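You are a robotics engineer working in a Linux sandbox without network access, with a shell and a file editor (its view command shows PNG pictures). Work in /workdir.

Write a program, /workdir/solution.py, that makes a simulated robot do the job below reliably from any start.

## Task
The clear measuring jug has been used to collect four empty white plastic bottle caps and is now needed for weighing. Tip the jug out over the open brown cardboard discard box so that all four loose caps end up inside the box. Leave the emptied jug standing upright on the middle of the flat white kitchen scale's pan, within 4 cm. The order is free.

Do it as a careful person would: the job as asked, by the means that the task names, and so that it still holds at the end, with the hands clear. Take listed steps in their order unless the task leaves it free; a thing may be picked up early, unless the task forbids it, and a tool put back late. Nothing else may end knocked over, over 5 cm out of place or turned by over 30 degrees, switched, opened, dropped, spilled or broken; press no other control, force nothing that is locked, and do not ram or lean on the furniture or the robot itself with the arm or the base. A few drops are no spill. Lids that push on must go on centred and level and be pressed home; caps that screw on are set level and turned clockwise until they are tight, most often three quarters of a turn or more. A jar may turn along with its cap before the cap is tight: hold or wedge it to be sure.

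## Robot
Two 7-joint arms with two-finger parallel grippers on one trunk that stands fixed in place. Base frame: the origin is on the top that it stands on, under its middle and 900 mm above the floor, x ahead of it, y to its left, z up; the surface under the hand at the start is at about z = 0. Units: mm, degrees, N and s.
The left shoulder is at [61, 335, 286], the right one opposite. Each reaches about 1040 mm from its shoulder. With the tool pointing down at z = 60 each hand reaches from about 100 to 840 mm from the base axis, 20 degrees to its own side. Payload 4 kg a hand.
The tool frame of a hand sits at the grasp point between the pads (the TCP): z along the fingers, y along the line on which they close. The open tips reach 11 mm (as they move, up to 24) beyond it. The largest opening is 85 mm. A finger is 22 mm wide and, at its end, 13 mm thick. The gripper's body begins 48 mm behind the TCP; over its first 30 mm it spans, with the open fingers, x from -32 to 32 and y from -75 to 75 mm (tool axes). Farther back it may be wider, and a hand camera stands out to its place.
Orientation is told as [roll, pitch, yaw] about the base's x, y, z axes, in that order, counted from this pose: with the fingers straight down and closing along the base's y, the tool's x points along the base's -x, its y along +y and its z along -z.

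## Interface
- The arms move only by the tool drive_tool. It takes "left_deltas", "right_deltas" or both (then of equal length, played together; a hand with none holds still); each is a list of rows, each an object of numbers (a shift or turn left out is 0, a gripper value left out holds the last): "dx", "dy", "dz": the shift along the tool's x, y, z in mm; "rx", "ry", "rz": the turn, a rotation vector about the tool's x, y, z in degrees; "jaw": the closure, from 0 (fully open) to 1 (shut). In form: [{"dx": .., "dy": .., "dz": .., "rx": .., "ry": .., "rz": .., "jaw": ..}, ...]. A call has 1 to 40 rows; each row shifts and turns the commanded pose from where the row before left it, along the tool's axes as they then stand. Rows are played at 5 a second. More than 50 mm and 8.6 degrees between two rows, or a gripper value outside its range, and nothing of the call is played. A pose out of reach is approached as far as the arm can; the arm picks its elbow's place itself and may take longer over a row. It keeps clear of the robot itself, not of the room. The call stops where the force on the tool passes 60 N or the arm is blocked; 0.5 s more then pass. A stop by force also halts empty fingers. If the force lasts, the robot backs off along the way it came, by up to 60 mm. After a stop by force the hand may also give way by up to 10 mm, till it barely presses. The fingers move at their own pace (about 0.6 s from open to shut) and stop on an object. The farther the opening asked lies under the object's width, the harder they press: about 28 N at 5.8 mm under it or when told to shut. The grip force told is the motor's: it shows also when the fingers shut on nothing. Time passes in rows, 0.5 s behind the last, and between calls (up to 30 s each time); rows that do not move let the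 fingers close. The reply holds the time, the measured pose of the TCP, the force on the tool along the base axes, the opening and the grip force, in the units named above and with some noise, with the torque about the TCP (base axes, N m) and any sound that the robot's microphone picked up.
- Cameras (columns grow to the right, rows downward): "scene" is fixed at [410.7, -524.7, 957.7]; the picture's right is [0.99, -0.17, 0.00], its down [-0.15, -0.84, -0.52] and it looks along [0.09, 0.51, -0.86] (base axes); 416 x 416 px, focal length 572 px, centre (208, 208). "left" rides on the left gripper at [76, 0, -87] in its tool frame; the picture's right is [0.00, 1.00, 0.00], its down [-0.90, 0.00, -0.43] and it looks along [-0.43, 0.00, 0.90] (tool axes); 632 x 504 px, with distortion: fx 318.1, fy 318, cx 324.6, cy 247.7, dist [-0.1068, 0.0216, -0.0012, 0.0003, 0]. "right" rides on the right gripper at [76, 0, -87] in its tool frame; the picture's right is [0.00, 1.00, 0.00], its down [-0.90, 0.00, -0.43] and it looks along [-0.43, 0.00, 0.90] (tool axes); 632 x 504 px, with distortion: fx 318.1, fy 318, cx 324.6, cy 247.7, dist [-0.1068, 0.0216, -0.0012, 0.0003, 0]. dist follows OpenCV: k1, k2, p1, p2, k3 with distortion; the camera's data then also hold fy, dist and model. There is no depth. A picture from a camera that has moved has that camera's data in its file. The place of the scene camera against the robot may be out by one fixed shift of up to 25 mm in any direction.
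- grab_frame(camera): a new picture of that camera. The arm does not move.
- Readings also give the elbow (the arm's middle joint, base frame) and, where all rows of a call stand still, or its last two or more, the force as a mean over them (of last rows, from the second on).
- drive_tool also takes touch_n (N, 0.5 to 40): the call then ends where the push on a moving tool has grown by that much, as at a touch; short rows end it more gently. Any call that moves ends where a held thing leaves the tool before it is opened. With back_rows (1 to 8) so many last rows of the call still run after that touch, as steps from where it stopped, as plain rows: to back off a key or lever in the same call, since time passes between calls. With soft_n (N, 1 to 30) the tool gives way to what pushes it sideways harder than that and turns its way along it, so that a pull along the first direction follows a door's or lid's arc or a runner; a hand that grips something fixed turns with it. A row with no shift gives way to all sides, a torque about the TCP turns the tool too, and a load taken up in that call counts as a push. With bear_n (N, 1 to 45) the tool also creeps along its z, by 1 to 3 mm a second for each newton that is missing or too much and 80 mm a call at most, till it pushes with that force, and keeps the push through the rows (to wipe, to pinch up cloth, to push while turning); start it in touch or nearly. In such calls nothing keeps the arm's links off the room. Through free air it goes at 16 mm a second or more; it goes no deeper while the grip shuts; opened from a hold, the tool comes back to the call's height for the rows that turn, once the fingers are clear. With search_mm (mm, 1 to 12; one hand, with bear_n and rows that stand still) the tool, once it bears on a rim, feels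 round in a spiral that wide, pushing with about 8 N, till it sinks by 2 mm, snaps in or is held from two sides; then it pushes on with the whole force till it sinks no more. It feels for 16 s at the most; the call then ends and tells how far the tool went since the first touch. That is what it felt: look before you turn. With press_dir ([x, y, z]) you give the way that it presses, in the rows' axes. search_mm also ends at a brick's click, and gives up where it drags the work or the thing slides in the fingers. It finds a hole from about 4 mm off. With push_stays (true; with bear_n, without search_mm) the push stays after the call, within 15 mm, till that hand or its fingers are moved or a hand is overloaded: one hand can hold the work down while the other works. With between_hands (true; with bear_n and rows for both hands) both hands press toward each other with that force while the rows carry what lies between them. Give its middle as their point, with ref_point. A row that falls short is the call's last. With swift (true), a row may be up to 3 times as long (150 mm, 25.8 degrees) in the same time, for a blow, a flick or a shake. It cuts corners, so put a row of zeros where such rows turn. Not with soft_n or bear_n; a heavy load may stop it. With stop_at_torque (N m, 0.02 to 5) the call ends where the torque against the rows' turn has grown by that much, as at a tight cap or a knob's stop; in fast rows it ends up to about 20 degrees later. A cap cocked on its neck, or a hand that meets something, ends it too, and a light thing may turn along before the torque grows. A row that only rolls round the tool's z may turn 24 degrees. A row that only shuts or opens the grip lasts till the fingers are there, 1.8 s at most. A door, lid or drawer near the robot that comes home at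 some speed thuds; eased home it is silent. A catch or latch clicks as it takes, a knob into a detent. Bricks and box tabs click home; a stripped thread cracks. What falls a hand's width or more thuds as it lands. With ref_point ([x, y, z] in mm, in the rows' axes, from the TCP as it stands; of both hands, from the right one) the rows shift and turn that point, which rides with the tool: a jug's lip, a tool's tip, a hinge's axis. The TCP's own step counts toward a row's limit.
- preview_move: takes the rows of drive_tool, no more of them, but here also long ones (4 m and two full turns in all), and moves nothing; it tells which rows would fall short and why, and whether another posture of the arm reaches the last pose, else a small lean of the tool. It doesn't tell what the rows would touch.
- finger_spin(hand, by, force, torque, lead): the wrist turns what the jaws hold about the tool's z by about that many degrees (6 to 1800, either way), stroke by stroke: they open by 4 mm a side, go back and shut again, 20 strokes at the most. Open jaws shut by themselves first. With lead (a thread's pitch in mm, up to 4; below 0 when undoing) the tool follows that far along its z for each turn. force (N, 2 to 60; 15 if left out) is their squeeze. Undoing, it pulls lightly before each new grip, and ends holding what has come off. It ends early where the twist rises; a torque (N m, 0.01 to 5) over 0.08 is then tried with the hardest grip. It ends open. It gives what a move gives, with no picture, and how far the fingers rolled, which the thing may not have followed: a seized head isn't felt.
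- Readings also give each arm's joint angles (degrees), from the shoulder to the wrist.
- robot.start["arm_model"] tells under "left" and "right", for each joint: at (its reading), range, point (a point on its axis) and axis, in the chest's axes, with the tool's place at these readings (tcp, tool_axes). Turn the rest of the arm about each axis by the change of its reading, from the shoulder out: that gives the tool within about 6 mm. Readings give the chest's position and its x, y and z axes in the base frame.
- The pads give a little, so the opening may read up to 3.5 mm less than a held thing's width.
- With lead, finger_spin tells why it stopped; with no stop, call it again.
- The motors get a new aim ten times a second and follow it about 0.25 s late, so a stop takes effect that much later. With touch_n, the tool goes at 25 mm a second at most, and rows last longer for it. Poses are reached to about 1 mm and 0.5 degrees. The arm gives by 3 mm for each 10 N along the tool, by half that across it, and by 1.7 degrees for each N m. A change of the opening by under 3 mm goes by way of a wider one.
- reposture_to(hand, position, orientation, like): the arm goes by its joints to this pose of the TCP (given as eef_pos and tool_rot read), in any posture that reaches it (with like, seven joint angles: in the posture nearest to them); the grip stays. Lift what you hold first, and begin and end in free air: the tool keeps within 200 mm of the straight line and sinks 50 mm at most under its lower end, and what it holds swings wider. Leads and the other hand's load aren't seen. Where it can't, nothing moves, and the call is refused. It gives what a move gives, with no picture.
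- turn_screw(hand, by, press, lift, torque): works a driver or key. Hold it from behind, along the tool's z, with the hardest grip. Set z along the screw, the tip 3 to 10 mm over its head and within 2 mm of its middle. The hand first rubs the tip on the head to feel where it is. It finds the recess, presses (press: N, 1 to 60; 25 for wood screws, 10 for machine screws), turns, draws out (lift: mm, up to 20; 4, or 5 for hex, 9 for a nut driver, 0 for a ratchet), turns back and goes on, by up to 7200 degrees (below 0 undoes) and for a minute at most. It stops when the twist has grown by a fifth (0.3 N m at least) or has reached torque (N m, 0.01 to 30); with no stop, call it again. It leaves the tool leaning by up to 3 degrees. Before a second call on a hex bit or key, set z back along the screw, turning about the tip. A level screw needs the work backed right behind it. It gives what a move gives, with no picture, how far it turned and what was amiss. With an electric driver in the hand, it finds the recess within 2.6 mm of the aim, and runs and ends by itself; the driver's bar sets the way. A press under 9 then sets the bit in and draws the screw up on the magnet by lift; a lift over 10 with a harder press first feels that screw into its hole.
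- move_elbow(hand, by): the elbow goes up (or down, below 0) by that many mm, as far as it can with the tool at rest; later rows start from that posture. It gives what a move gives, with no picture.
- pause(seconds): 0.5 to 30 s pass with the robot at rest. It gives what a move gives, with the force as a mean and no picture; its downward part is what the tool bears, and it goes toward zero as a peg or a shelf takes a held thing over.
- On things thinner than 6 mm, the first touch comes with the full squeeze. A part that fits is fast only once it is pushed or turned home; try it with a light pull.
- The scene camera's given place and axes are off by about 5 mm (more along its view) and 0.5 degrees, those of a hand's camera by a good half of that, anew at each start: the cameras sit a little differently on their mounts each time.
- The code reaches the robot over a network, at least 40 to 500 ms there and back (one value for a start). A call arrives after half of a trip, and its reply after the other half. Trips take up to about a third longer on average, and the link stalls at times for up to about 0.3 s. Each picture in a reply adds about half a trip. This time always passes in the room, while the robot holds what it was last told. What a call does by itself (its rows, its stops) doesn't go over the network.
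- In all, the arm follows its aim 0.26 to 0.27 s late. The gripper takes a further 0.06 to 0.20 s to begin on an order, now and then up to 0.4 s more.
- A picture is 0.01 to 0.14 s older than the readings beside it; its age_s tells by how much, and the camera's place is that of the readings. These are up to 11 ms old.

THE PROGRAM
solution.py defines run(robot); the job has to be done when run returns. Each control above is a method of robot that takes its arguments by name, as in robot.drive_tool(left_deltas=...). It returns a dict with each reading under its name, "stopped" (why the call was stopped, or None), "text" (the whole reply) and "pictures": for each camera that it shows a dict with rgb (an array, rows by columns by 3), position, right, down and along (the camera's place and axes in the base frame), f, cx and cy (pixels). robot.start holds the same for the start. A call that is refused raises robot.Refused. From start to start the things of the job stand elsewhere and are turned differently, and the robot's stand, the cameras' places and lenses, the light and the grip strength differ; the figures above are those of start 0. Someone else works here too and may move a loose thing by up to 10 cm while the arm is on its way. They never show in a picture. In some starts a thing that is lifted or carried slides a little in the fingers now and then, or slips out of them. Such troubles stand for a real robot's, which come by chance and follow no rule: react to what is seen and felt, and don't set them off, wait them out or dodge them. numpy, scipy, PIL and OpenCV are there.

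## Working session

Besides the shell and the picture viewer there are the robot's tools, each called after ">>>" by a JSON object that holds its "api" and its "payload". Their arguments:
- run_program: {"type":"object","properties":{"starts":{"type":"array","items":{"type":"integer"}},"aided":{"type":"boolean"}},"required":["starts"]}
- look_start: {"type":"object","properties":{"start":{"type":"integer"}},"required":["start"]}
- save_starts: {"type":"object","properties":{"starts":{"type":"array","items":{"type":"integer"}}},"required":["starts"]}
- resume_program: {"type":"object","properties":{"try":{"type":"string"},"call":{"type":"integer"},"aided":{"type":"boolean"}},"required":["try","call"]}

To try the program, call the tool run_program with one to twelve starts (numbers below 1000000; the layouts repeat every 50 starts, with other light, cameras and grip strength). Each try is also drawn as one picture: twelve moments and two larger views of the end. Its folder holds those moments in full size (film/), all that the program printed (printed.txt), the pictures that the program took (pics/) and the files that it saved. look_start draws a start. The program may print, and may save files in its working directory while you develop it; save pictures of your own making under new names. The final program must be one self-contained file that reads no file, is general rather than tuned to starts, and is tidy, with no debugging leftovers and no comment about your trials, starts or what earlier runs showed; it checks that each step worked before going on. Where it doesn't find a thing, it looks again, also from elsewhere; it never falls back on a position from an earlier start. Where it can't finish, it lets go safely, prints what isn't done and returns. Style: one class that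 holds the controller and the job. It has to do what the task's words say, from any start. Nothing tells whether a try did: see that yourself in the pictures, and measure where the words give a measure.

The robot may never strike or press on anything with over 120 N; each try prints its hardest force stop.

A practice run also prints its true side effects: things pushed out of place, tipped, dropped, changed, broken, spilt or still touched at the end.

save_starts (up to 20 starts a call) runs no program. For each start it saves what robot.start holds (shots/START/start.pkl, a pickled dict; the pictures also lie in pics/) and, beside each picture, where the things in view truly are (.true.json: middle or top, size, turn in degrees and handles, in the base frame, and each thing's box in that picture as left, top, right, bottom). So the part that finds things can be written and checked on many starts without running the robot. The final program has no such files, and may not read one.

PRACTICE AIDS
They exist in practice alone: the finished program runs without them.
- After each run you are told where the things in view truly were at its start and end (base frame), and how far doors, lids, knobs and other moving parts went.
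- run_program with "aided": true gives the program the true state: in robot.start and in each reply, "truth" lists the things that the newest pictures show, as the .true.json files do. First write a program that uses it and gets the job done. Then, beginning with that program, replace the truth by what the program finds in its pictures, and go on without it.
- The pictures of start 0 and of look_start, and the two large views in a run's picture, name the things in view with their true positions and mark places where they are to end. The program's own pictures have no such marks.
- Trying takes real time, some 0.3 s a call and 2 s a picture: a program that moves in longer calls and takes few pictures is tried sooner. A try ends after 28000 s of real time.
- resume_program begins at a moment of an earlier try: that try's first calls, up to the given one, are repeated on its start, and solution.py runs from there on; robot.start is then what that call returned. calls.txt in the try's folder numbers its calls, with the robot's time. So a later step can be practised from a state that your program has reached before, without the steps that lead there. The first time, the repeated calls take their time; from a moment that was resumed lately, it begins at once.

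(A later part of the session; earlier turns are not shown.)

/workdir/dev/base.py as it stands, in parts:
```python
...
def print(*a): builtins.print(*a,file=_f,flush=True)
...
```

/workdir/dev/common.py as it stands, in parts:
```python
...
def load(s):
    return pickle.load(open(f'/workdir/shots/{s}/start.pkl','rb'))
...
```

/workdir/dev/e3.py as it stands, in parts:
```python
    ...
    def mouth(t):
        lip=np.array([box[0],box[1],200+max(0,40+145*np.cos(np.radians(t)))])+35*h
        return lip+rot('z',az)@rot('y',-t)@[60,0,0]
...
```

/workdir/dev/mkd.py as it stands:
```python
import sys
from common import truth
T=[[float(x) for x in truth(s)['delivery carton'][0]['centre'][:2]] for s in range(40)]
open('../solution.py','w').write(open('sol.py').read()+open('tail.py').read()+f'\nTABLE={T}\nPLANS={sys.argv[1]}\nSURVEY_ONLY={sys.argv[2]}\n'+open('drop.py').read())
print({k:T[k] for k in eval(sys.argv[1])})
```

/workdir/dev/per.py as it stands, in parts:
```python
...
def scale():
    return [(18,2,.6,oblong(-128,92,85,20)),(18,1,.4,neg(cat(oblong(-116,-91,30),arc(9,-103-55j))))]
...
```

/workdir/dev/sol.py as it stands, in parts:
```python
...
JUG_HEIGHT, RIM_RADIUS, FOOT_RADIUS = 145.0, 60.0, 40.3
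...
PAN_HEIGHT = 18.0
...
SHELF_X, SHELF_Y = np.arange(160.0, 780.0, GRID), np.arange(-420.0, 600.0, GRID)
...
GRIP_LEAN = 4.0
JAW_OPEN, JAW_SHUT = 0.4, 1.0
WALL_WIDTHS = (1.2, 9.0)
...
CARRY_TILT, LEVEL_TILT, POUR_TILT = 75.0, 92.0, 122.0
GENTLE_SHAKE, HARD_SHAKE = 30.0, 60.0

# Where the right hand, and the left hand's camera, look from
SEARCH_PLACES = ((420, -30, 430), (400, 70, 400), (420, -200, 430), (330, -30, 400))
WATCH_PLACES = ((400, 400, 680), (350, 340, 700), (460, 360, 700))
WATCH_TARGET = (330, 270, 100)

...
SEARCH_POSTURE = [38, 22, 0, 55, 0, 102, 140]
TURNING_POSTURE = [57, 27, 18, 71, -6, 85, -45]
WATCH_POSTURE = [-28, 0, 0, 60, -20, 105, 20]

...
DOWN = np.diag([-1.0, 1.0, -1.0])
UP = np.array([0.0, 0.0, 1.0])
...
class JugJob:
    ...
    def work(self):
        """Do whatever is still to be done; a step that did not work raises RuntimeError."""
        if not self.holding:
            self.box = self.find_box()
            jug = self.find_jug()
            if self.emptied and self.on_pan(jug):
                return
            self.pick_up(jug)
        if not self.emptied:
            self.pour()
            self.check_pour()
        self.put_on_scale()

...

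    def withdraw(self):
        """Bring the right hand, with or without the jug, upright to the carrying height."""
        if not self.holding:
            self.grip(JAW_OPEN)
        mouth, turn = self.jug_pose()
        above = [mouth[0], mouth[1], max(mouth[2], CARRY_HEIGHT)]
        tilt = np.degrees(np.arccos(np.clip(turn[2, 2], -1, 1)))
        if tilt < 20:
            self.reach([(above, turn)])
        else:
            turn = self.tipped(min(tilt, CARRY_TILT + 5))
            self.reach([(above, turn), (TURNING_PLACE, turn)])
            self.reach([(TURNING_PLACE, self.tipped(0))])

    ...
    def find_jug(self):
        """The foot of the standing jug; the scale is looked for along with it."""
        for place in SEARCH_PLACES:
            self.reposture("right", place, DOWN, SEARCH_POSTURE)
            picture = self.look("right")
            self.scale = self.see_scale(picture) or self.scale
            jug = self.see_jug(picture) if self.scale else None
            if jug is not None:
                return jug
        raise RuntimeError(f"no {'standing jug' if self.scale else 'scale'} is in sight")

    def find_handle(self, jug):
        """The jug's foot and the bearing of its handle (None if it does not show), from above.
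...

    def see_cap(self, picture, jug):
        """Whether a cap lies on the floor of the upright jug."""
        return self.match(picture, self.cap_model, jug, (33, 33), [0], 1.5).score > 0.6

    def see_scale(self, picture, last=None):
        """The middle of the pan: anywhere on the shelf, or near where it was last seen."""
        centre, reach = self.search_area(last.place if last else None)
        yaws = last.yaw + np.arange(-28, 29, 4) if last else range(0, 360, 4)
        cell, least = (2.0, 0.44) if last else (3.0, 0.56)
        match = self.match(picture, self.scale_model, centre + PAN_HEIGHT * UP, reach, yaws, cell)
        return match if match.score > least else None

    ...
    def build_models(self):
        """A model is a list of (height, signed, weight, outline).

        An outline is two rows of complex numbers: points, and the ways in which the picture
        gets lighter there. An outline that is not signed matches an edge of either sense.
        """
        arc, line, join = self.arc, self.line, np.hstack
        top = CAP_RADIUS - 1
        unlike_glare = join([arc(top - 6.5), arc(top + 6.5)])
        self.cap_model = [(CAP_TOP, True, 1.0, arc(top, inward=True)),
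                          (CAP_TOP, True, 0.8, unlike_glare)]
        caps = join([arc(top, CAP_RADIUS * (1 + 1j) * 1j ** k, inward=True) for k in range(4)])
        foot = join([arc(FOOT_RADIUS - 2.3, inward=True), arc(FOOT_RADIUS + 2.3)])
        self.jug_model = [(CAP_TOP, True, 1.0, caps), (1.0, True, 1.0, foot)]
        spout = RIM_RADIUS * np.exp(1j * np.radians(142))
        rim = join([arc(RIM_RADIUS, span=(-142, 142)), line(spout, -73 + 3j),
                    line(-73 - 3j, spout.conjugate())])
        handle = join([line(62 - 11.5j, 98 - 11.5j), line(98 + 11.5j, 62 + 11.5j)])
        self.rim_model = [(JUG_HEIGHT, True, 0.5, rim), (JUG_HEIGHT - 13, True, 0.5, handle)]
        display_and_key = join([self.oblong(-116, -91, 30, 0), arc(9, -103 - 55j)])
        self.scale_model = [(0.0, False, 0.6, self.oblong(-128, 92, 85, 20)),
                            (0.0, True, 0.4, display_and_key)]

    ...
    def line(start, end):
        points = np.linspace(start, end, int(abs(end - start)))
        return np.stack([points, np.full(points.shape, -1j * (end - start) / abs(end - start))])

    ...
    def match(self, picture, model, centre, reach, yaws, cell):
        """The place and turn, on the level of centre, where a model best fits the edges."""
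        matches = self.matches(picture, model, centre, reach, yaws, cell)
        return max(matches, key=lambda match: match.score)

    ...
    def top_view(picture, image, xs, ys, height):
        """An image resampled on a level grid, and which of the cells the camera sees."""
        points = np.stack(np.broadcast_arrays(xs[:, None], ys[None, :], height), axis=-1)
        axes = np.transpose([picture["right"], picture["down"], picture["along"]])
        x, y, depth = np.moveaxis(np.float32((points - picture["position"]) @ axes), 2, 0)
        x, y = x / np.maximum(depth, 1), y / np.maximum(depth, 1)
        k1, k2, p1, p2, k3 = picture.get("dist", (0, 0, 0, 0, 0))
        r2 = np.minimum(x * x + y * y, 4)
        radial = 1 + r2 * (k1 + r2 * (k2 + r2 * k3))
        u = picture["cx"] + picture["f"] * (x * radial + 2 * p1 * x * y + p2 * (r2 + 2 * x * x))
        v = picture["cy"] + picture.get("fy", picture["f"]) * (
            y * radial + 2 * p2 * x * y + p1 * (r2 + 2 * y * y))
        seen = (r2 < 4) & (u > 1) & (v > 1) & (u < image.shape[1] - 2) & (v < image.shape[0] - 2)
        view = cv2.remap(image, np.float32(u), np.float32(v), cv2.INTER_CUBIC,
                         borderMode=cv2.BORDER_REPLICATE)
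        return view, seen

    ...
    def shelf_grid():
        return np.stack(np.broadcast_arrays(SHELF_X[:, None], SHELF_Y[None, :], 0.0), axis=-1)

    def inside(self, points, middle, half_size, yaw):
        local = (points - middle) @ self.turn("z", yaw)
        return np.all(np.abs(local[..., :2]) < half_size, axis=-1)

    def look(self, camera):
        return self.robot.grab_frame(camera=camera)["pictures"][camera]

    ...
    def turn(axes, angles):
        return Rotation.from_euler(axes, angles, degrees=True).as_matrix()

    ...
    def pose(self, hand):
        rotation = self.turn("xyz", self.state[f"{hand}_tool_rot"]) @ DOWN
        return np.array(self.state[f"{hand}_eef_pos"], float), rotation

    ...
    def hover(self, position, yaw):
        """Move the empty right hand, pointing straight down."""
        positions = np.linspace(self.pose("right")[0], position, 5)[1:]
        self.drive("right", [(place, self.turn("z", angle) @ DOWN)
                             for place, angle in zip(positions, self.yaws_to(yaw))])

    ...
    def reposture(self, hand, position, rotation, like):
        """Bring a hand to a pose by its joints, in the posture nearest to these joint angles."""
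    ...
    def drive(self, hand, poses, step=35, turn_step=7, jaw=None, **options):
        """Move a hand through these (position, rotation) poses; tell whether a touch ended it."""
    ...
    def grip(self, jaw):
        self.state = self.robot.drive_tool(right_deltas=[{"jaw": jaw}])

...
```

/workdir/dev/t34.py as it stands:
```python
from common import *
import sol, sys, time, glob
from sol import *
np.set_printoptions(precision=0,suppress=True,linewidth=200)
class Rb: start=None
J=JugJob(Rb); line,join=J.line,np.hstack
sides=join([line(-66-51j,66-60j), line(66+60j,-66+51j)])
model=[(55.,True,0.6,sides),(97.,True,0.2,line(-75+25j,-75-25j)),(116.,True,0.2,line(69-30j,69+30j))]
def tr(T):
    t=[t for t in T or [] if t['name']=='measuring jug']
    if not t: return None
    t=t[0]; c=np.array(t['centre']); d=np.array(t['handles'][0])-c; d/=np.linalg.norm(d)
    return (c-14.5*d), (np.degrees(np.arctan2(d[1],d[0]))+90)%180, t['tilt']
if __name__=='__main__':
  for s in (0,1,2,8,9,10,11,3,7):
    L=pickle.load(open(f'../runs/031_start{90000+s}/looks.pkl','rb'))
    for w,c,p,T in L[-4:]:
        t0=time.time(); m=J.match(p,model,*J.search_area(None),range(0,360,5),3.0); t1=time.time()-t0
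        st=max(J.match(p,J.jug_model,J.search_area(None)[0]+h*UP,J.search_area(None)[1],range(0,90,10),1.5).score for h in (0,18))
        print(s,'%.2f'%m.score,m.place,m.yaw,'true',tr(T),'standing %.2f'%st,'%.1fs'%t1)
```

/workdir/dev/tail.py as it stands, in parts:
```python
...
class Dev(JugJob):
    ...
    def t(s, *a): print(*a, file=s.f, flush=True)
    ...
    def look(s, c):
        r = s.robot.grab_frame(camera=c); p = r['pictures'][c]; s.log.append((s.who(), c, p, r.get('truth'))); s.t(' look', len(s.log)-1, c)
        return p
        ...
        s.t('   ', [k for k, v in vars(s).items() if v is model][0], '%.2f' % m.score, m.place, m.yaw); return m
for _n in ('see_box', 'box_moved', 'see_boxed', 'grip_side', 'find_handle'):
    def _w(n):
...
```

View /workdir/dev/z.png

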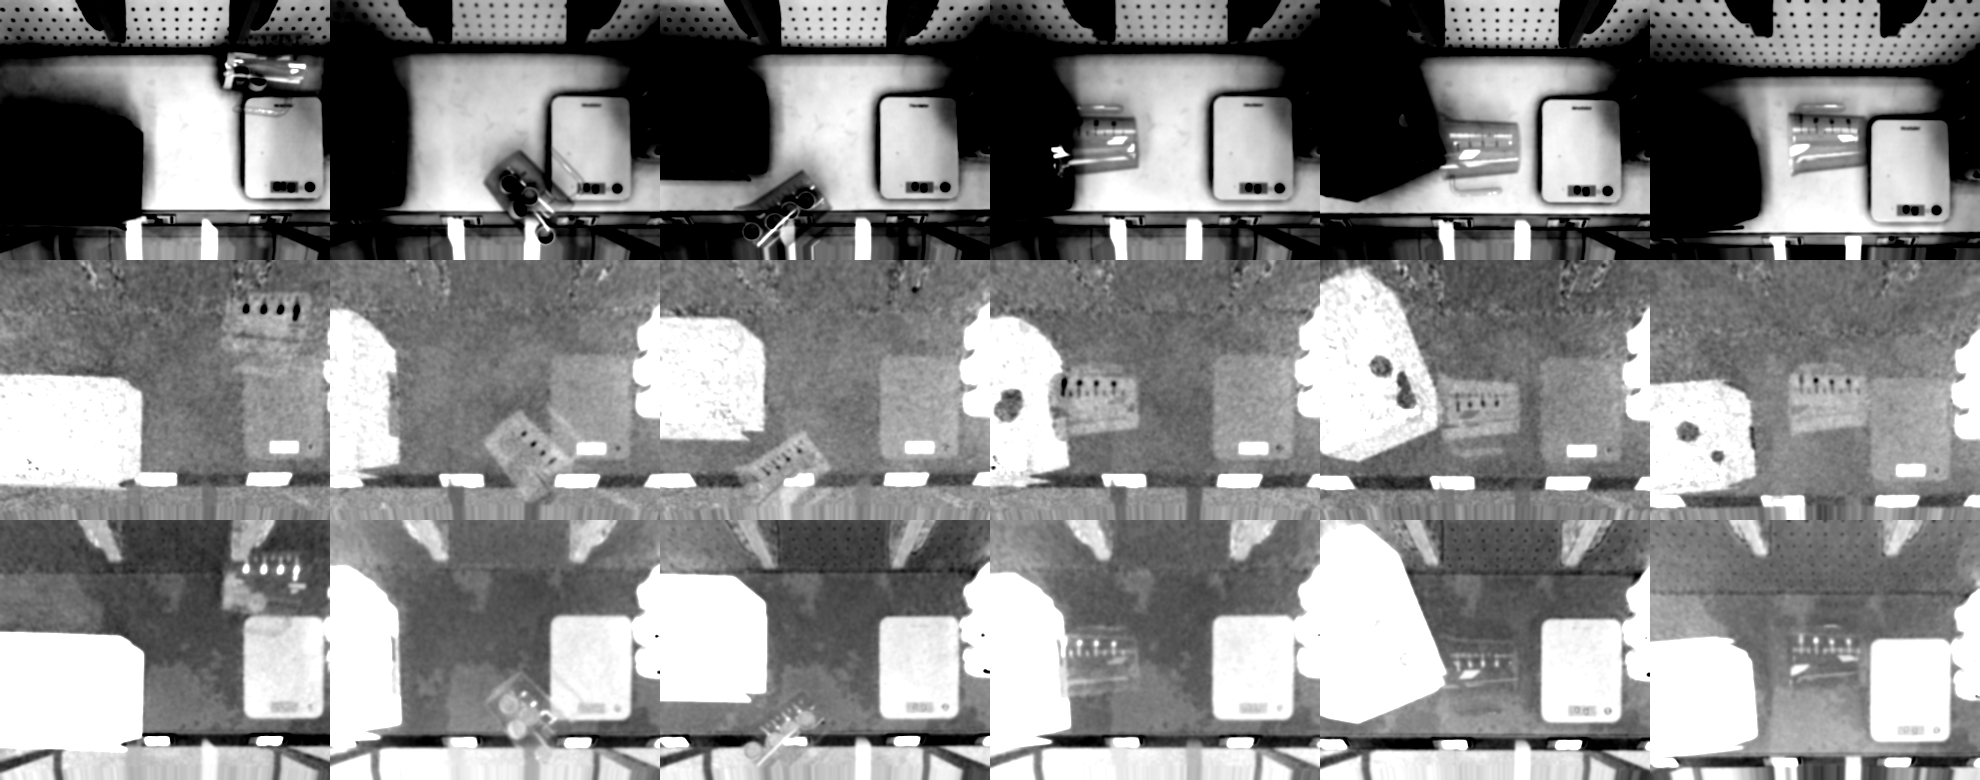

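```bash
cd /workdir/dev; python - <<'E'
s=open('sol.py').read()
def rep(a,b):
    global s
    assert s.count(a)==1,(s.count(a),a)
    s=s.replace(a,b)
rep('''GENTLE_SHAKE, HARD_SHAKE = 30.0, 60.0
''','''GENTLE_SHAKE, HARD_SHAKE = 30.0, 60.0

# A fallen jug is dragged by its foot to this place, from the pan's middle, and gripped at a lean
RIGHTING_PLACE = np.array([90.0, 190.0, 0.0])
RIGHTING_LEAN = 50.0
''')
rep('''WATCH_POSTURE = [''','''RIGHTING_POSTURE = [62, 35, 10, 110, 60, 28, -30]
WATCH_POSTURE = [''')
rep('''JAW_OPEN, JAW_SHUT = 0.4, 1.0''','''JAW_WIDE, JAW_OPEN, JAW_SHUT = 0.0, 0.4, 1.0''')
rep('''            jug = self.find_jug()
            if self.emptied''','''            jug = self.find_jug()
            if jug is None and self.taken_from:
                self.stand_up(self.turn_fallen(self.find_fallen()))
                jug = self.find_jug()
            if jug is None:
                raise RuntimeError(f"no {'standing jug' if self.scale else 'scale'} is in sight")
            if self.emptied''')
rep('''        raise RuntimeError(f"no {'standing jug' if self.scale else 'scale'} is in sight")

    def find_handle''','''        return None

    def find_fallen(self):
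        """The middle of the lying jug and the bearing of its mouth."""
        for place in SEARCH_PLACES:
            self.reposture("right", place, DOWN, SEARCH_POSTURE)
            patch = self.see_fallen(self.look("right"))
            if patch is not None:
                return self.confirm_fallen(patch, range(0, 360, 3))
        raise RuntimeError("the jug neither stands nor lies in the open")

    def confirm_fallen(self, expected, bearings):
        self.hover(expected + [25, 0, 310], 0)
        jug = self.match(self.look("right"), self.fallen_model, expected, (45, 45), bearings, 1.5)
        if jug.score < 0.5:
            raise RuntimeError("the fallen jug does not lie as expected")
        return jug

    def find_handle''')
rep('''        """The foot of the standing jug; the scale is looked for along with it."""''',
    '''        """The foot of the standing jug, or None; the scale is looked for along with it."""''')
rep('''    def withdraw(self):''','''    def turn_fallen(self, jug):
        """Straddle a lying jug near its foot and slide it round till its mouth faces the robot."""
        axis = self.turn("z", jug.yaw)[:, 0]
        saddle = jug.place - 48 * axis
        yaw = jug.yaw % 180 - 180
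        first, last = (self.turn("z", angle) @ DOWN for angle in (yaw, yaw + 180 - jug.yaw))
        self.hover(saddle + 300 * UP, yaw)
        self.drive("right", [(saddle + 215 * UP, first)], jaw=JAW_WIDE)
        touched = self.drive("right", [(saddle + 75 * UP, first)], step=5, touch_n=6)
        position = self.pose("right")[0]
        if not touched or position[2] > 2 * RIM_RADIUS:
            raise RuntimeError("the fingers did not come to rest on the fallen jug")
        goal = self.scale.place + RIGHTING_PLACE + (position[2] - PAN_HEIGHT) * UP
        self.drive("right", [(position - 20 * axis, first), (goal, last)],
                   step=10, turn_step=5, bear_n=8)
        self.withdraw()
        return self.confirm_fallen(goal * [1, 1, 0] - [48, 0, 0], range(150, 211, 2))

    def stand_up(self, jug):
        """Pinch the top of a lying jug's mouth, lift it and set it on its foot."""
        axis = self.turn("z", jug.yaw)[:, 0]
        leaning, upright = (self.turn("zyz", [-90, -lean, jug.yaw - 180]) @ DOWN
                            for lean in (RIGHTING_LEAN, GRIP_LEAN))
        pinch = jug.place + 36 * axis + 113 * UP
        before = pinch - 70 * leaning[:, 2]
        self.reposture("right", before + 150 * UP, leaning, RIGHTING_POSTURE)
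        try:
            way_in = [(before, leaning), (pinch, leaning)]
            if self.drive("right", way_in, step=10, jaw=JAW_WIDE, touch_n=6):
                raise RuntimeError("the fingers met something on their way to the fallen jug")
            self.grip(JAW_SHUT)
            way_up = [(pinch - 40 * axis + 62 * UP, leaning), (pinch + 62 * UP, upright)]
            self.drive("right", way_up, step=8)
            self.drive("right", [(pinch - 12 * UP, upright)], step=4, touch_n=3)
        finally:
            self.grip(JAW_OPEN)
            position, rotation = self.pose("right")
            position -= 70 * rotation[:, 2]
            self.drive("right", [(position, rotation), (position + 150 * UP, rotation)])
            self.reposture("right", SEARCH_PLACES[0], DOWN, SEARCH_POSTURE)

    def withdraw(self):''')
rep('''    def see_cap(self, picture, jug):''','''    def see_fallen(self, picture):
        """The middle of the faintly green patch that a lying jug makes beside the scale."""
        tints = cv2.GaussianBlur(np.dstack(self.tints(picture)), (0, 0), 1.5)
        view, seen = self.top_view(picture, tints, SHELF_X, SHELF_Y, RIM_RADIUS)
        warmth, green = np.moveaxis(view, 2, 0)
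        patch = cv2.blur(np.float32(seen & (warmth < 0.05) & (abs(green - 0.02) < 0.013)), (51, 51))
        grid = self.shelf_grid()
        patch *= self.inside(grid, self.scale.place + [0, 240, 0], (150, 180), 0)
        return grid[patch >= 0.95 * patch.max()].mean(axis=0) if patch.max() > 0.45 else None

    def see_cap(self, picture, jug):''')
rep('''        display_and_key =''','''        sides = join([line(-66 - 51j, 66 - 60j), line(66 + 60j, -66 + 51j)])
        self.fallen_model = [(55.0, True, 0.6, sides),
                             (97.0, True, 0.2, line(-75 + 25j, -75 - 25j)),
                             (116.0, True, 0.2, line(69 - 30j, 69 + 30j))]
        display_and_key =''')
open('sol.py','w').write(s)
E
cat > t36.py <<'E'
from t34 import *
import json
from PIL import Image
def patchmax(p):
    tints = cv2.GaussianBlur(np.dstack(J.tints(p)), (0, 0), 1.5)
    view, seen = J.top_view(p, tints, SHELF_X, SHELF_Y, RIM_RADIUS)
    warmth, green = np.moveaxis(view, 2, 0)
    patch = cv2.blur(np.float32(seen & (warmth < 0.05) & (abs(green - 0.02) < 0.013)), (51, 51))
    patch *= J.inside(J.shelf_grid(), J.scale.place + [0, 240, 0], (150, 180), 0)
    return patch
if __name__=='__main__':
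  for s in (0,1,2,8,9,10,11):
    L=pickle.load(open(f'../runs/031_start{90000+s}/looks.pkl','rb'))
    J.scale=J.see_scale(L[1][2]); t=next(tr(l[3]) for l in L[-4:] if tr(l[3]))
    out=[]
    for w,c,p,T in L[-4:]:
        f=J.see_fallen(p); out.append('%.2f %s'%(patchmax(p).max(), None if f is None else (f-t[0])[:2]))
    print(s,out)
  d='../runs/029_start79037/pics/'
  for n in ('047','049','052','055'):
    p=json.load(open(d+n+'_right.json')); p['rgb']=np.array(Image.open(d+n+'_right.png').convert('RGB'))
    for k in ('position','right','down','along'): p[k]=np.array(p[k])
    if n=='047': J.scale=J.see_scale(p)
    print(n,'%.2f'%patchmax(p).max(),J.see_fallen(p))
E
python t36.py
```

```text
0 ['0.63 [-14.  -1.]', '0.69 [-10.  -0.]', '0.57 [-6. 15.]', '0.55 [-37.  -4.]']
1 ['0.64 [11. 11.]', '0.53 [  3. -12.]', '0.64 [20. 25.]', '0.61 [6. 1.]']
2 ['0.61 [4. 5.]', '0.56 [ 15. -14.]', '0.41 None', '0.60 [ 20. -10.]']
8 ['0.87 [ -2. -10.]', '0.86 [-3. -3.]', '0.88 [ -1. -31.]', '0.94 [-3. -9.]']
9 ['0.77 [ -4. -18.]', '0.92 [ -4. -13.]', '0.79 [-4. -1.]', '0.84 [ -4. -18.]']
10 ['0.78 [-6. -7.]', '0.96 [-5. -7.]', '0.94 [-7. -9.]', '0.84 [-5. -6.]']
11 ['0.89 [-0.  2.]', '0.90 [-0.  6.]', '0.89 [ 0. -5.]', '0.93 [-2.  1.]']
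047 0.86 [430.  14.   0.]
049 0.77 [428.  -1.   0.]
052 0.80 [427. -18.   0.]
055 0.85 [425.   8.   0.]
```

```bash
cd /workdir/dev
sed -i "s/for _n in ('see_box', /for _n in ('see_fallen', 'see_box', /" tail.py
python - <<'E'
s=open('tail.py').read()
s=s.replace("s.t(' look', len(s.log)-1, c)","s.t(' look', len(s.log)-1, c, *[(t['centre'], t['handles'], t['tilt']) for t in r.get('truth') or [] if t['name'] == 'measuring jug'])")
open('tail.py','w').write(s)
E
python mkd.py "{12:('check_pour',1,.1),13:('check_pour',1,.5),14:('check_pour',1,.9),15:('put_on_scale',1,1),16:('put_on_scale',2,1),17:('put_on_scale',3,.2),18:('withdraw',2,.85),19:('pour',1,.5)}" False
```

```text
{12: [430.0, 242.0], 13: [362.0, 214.0], 14: [448.0, 270.0], 15: [474.0, 222.0], 16: [481.0, 241.0], 17: [451.0, 203.0], 18: [493.0, 235.0], 19: [502.0, 225.0]}
```

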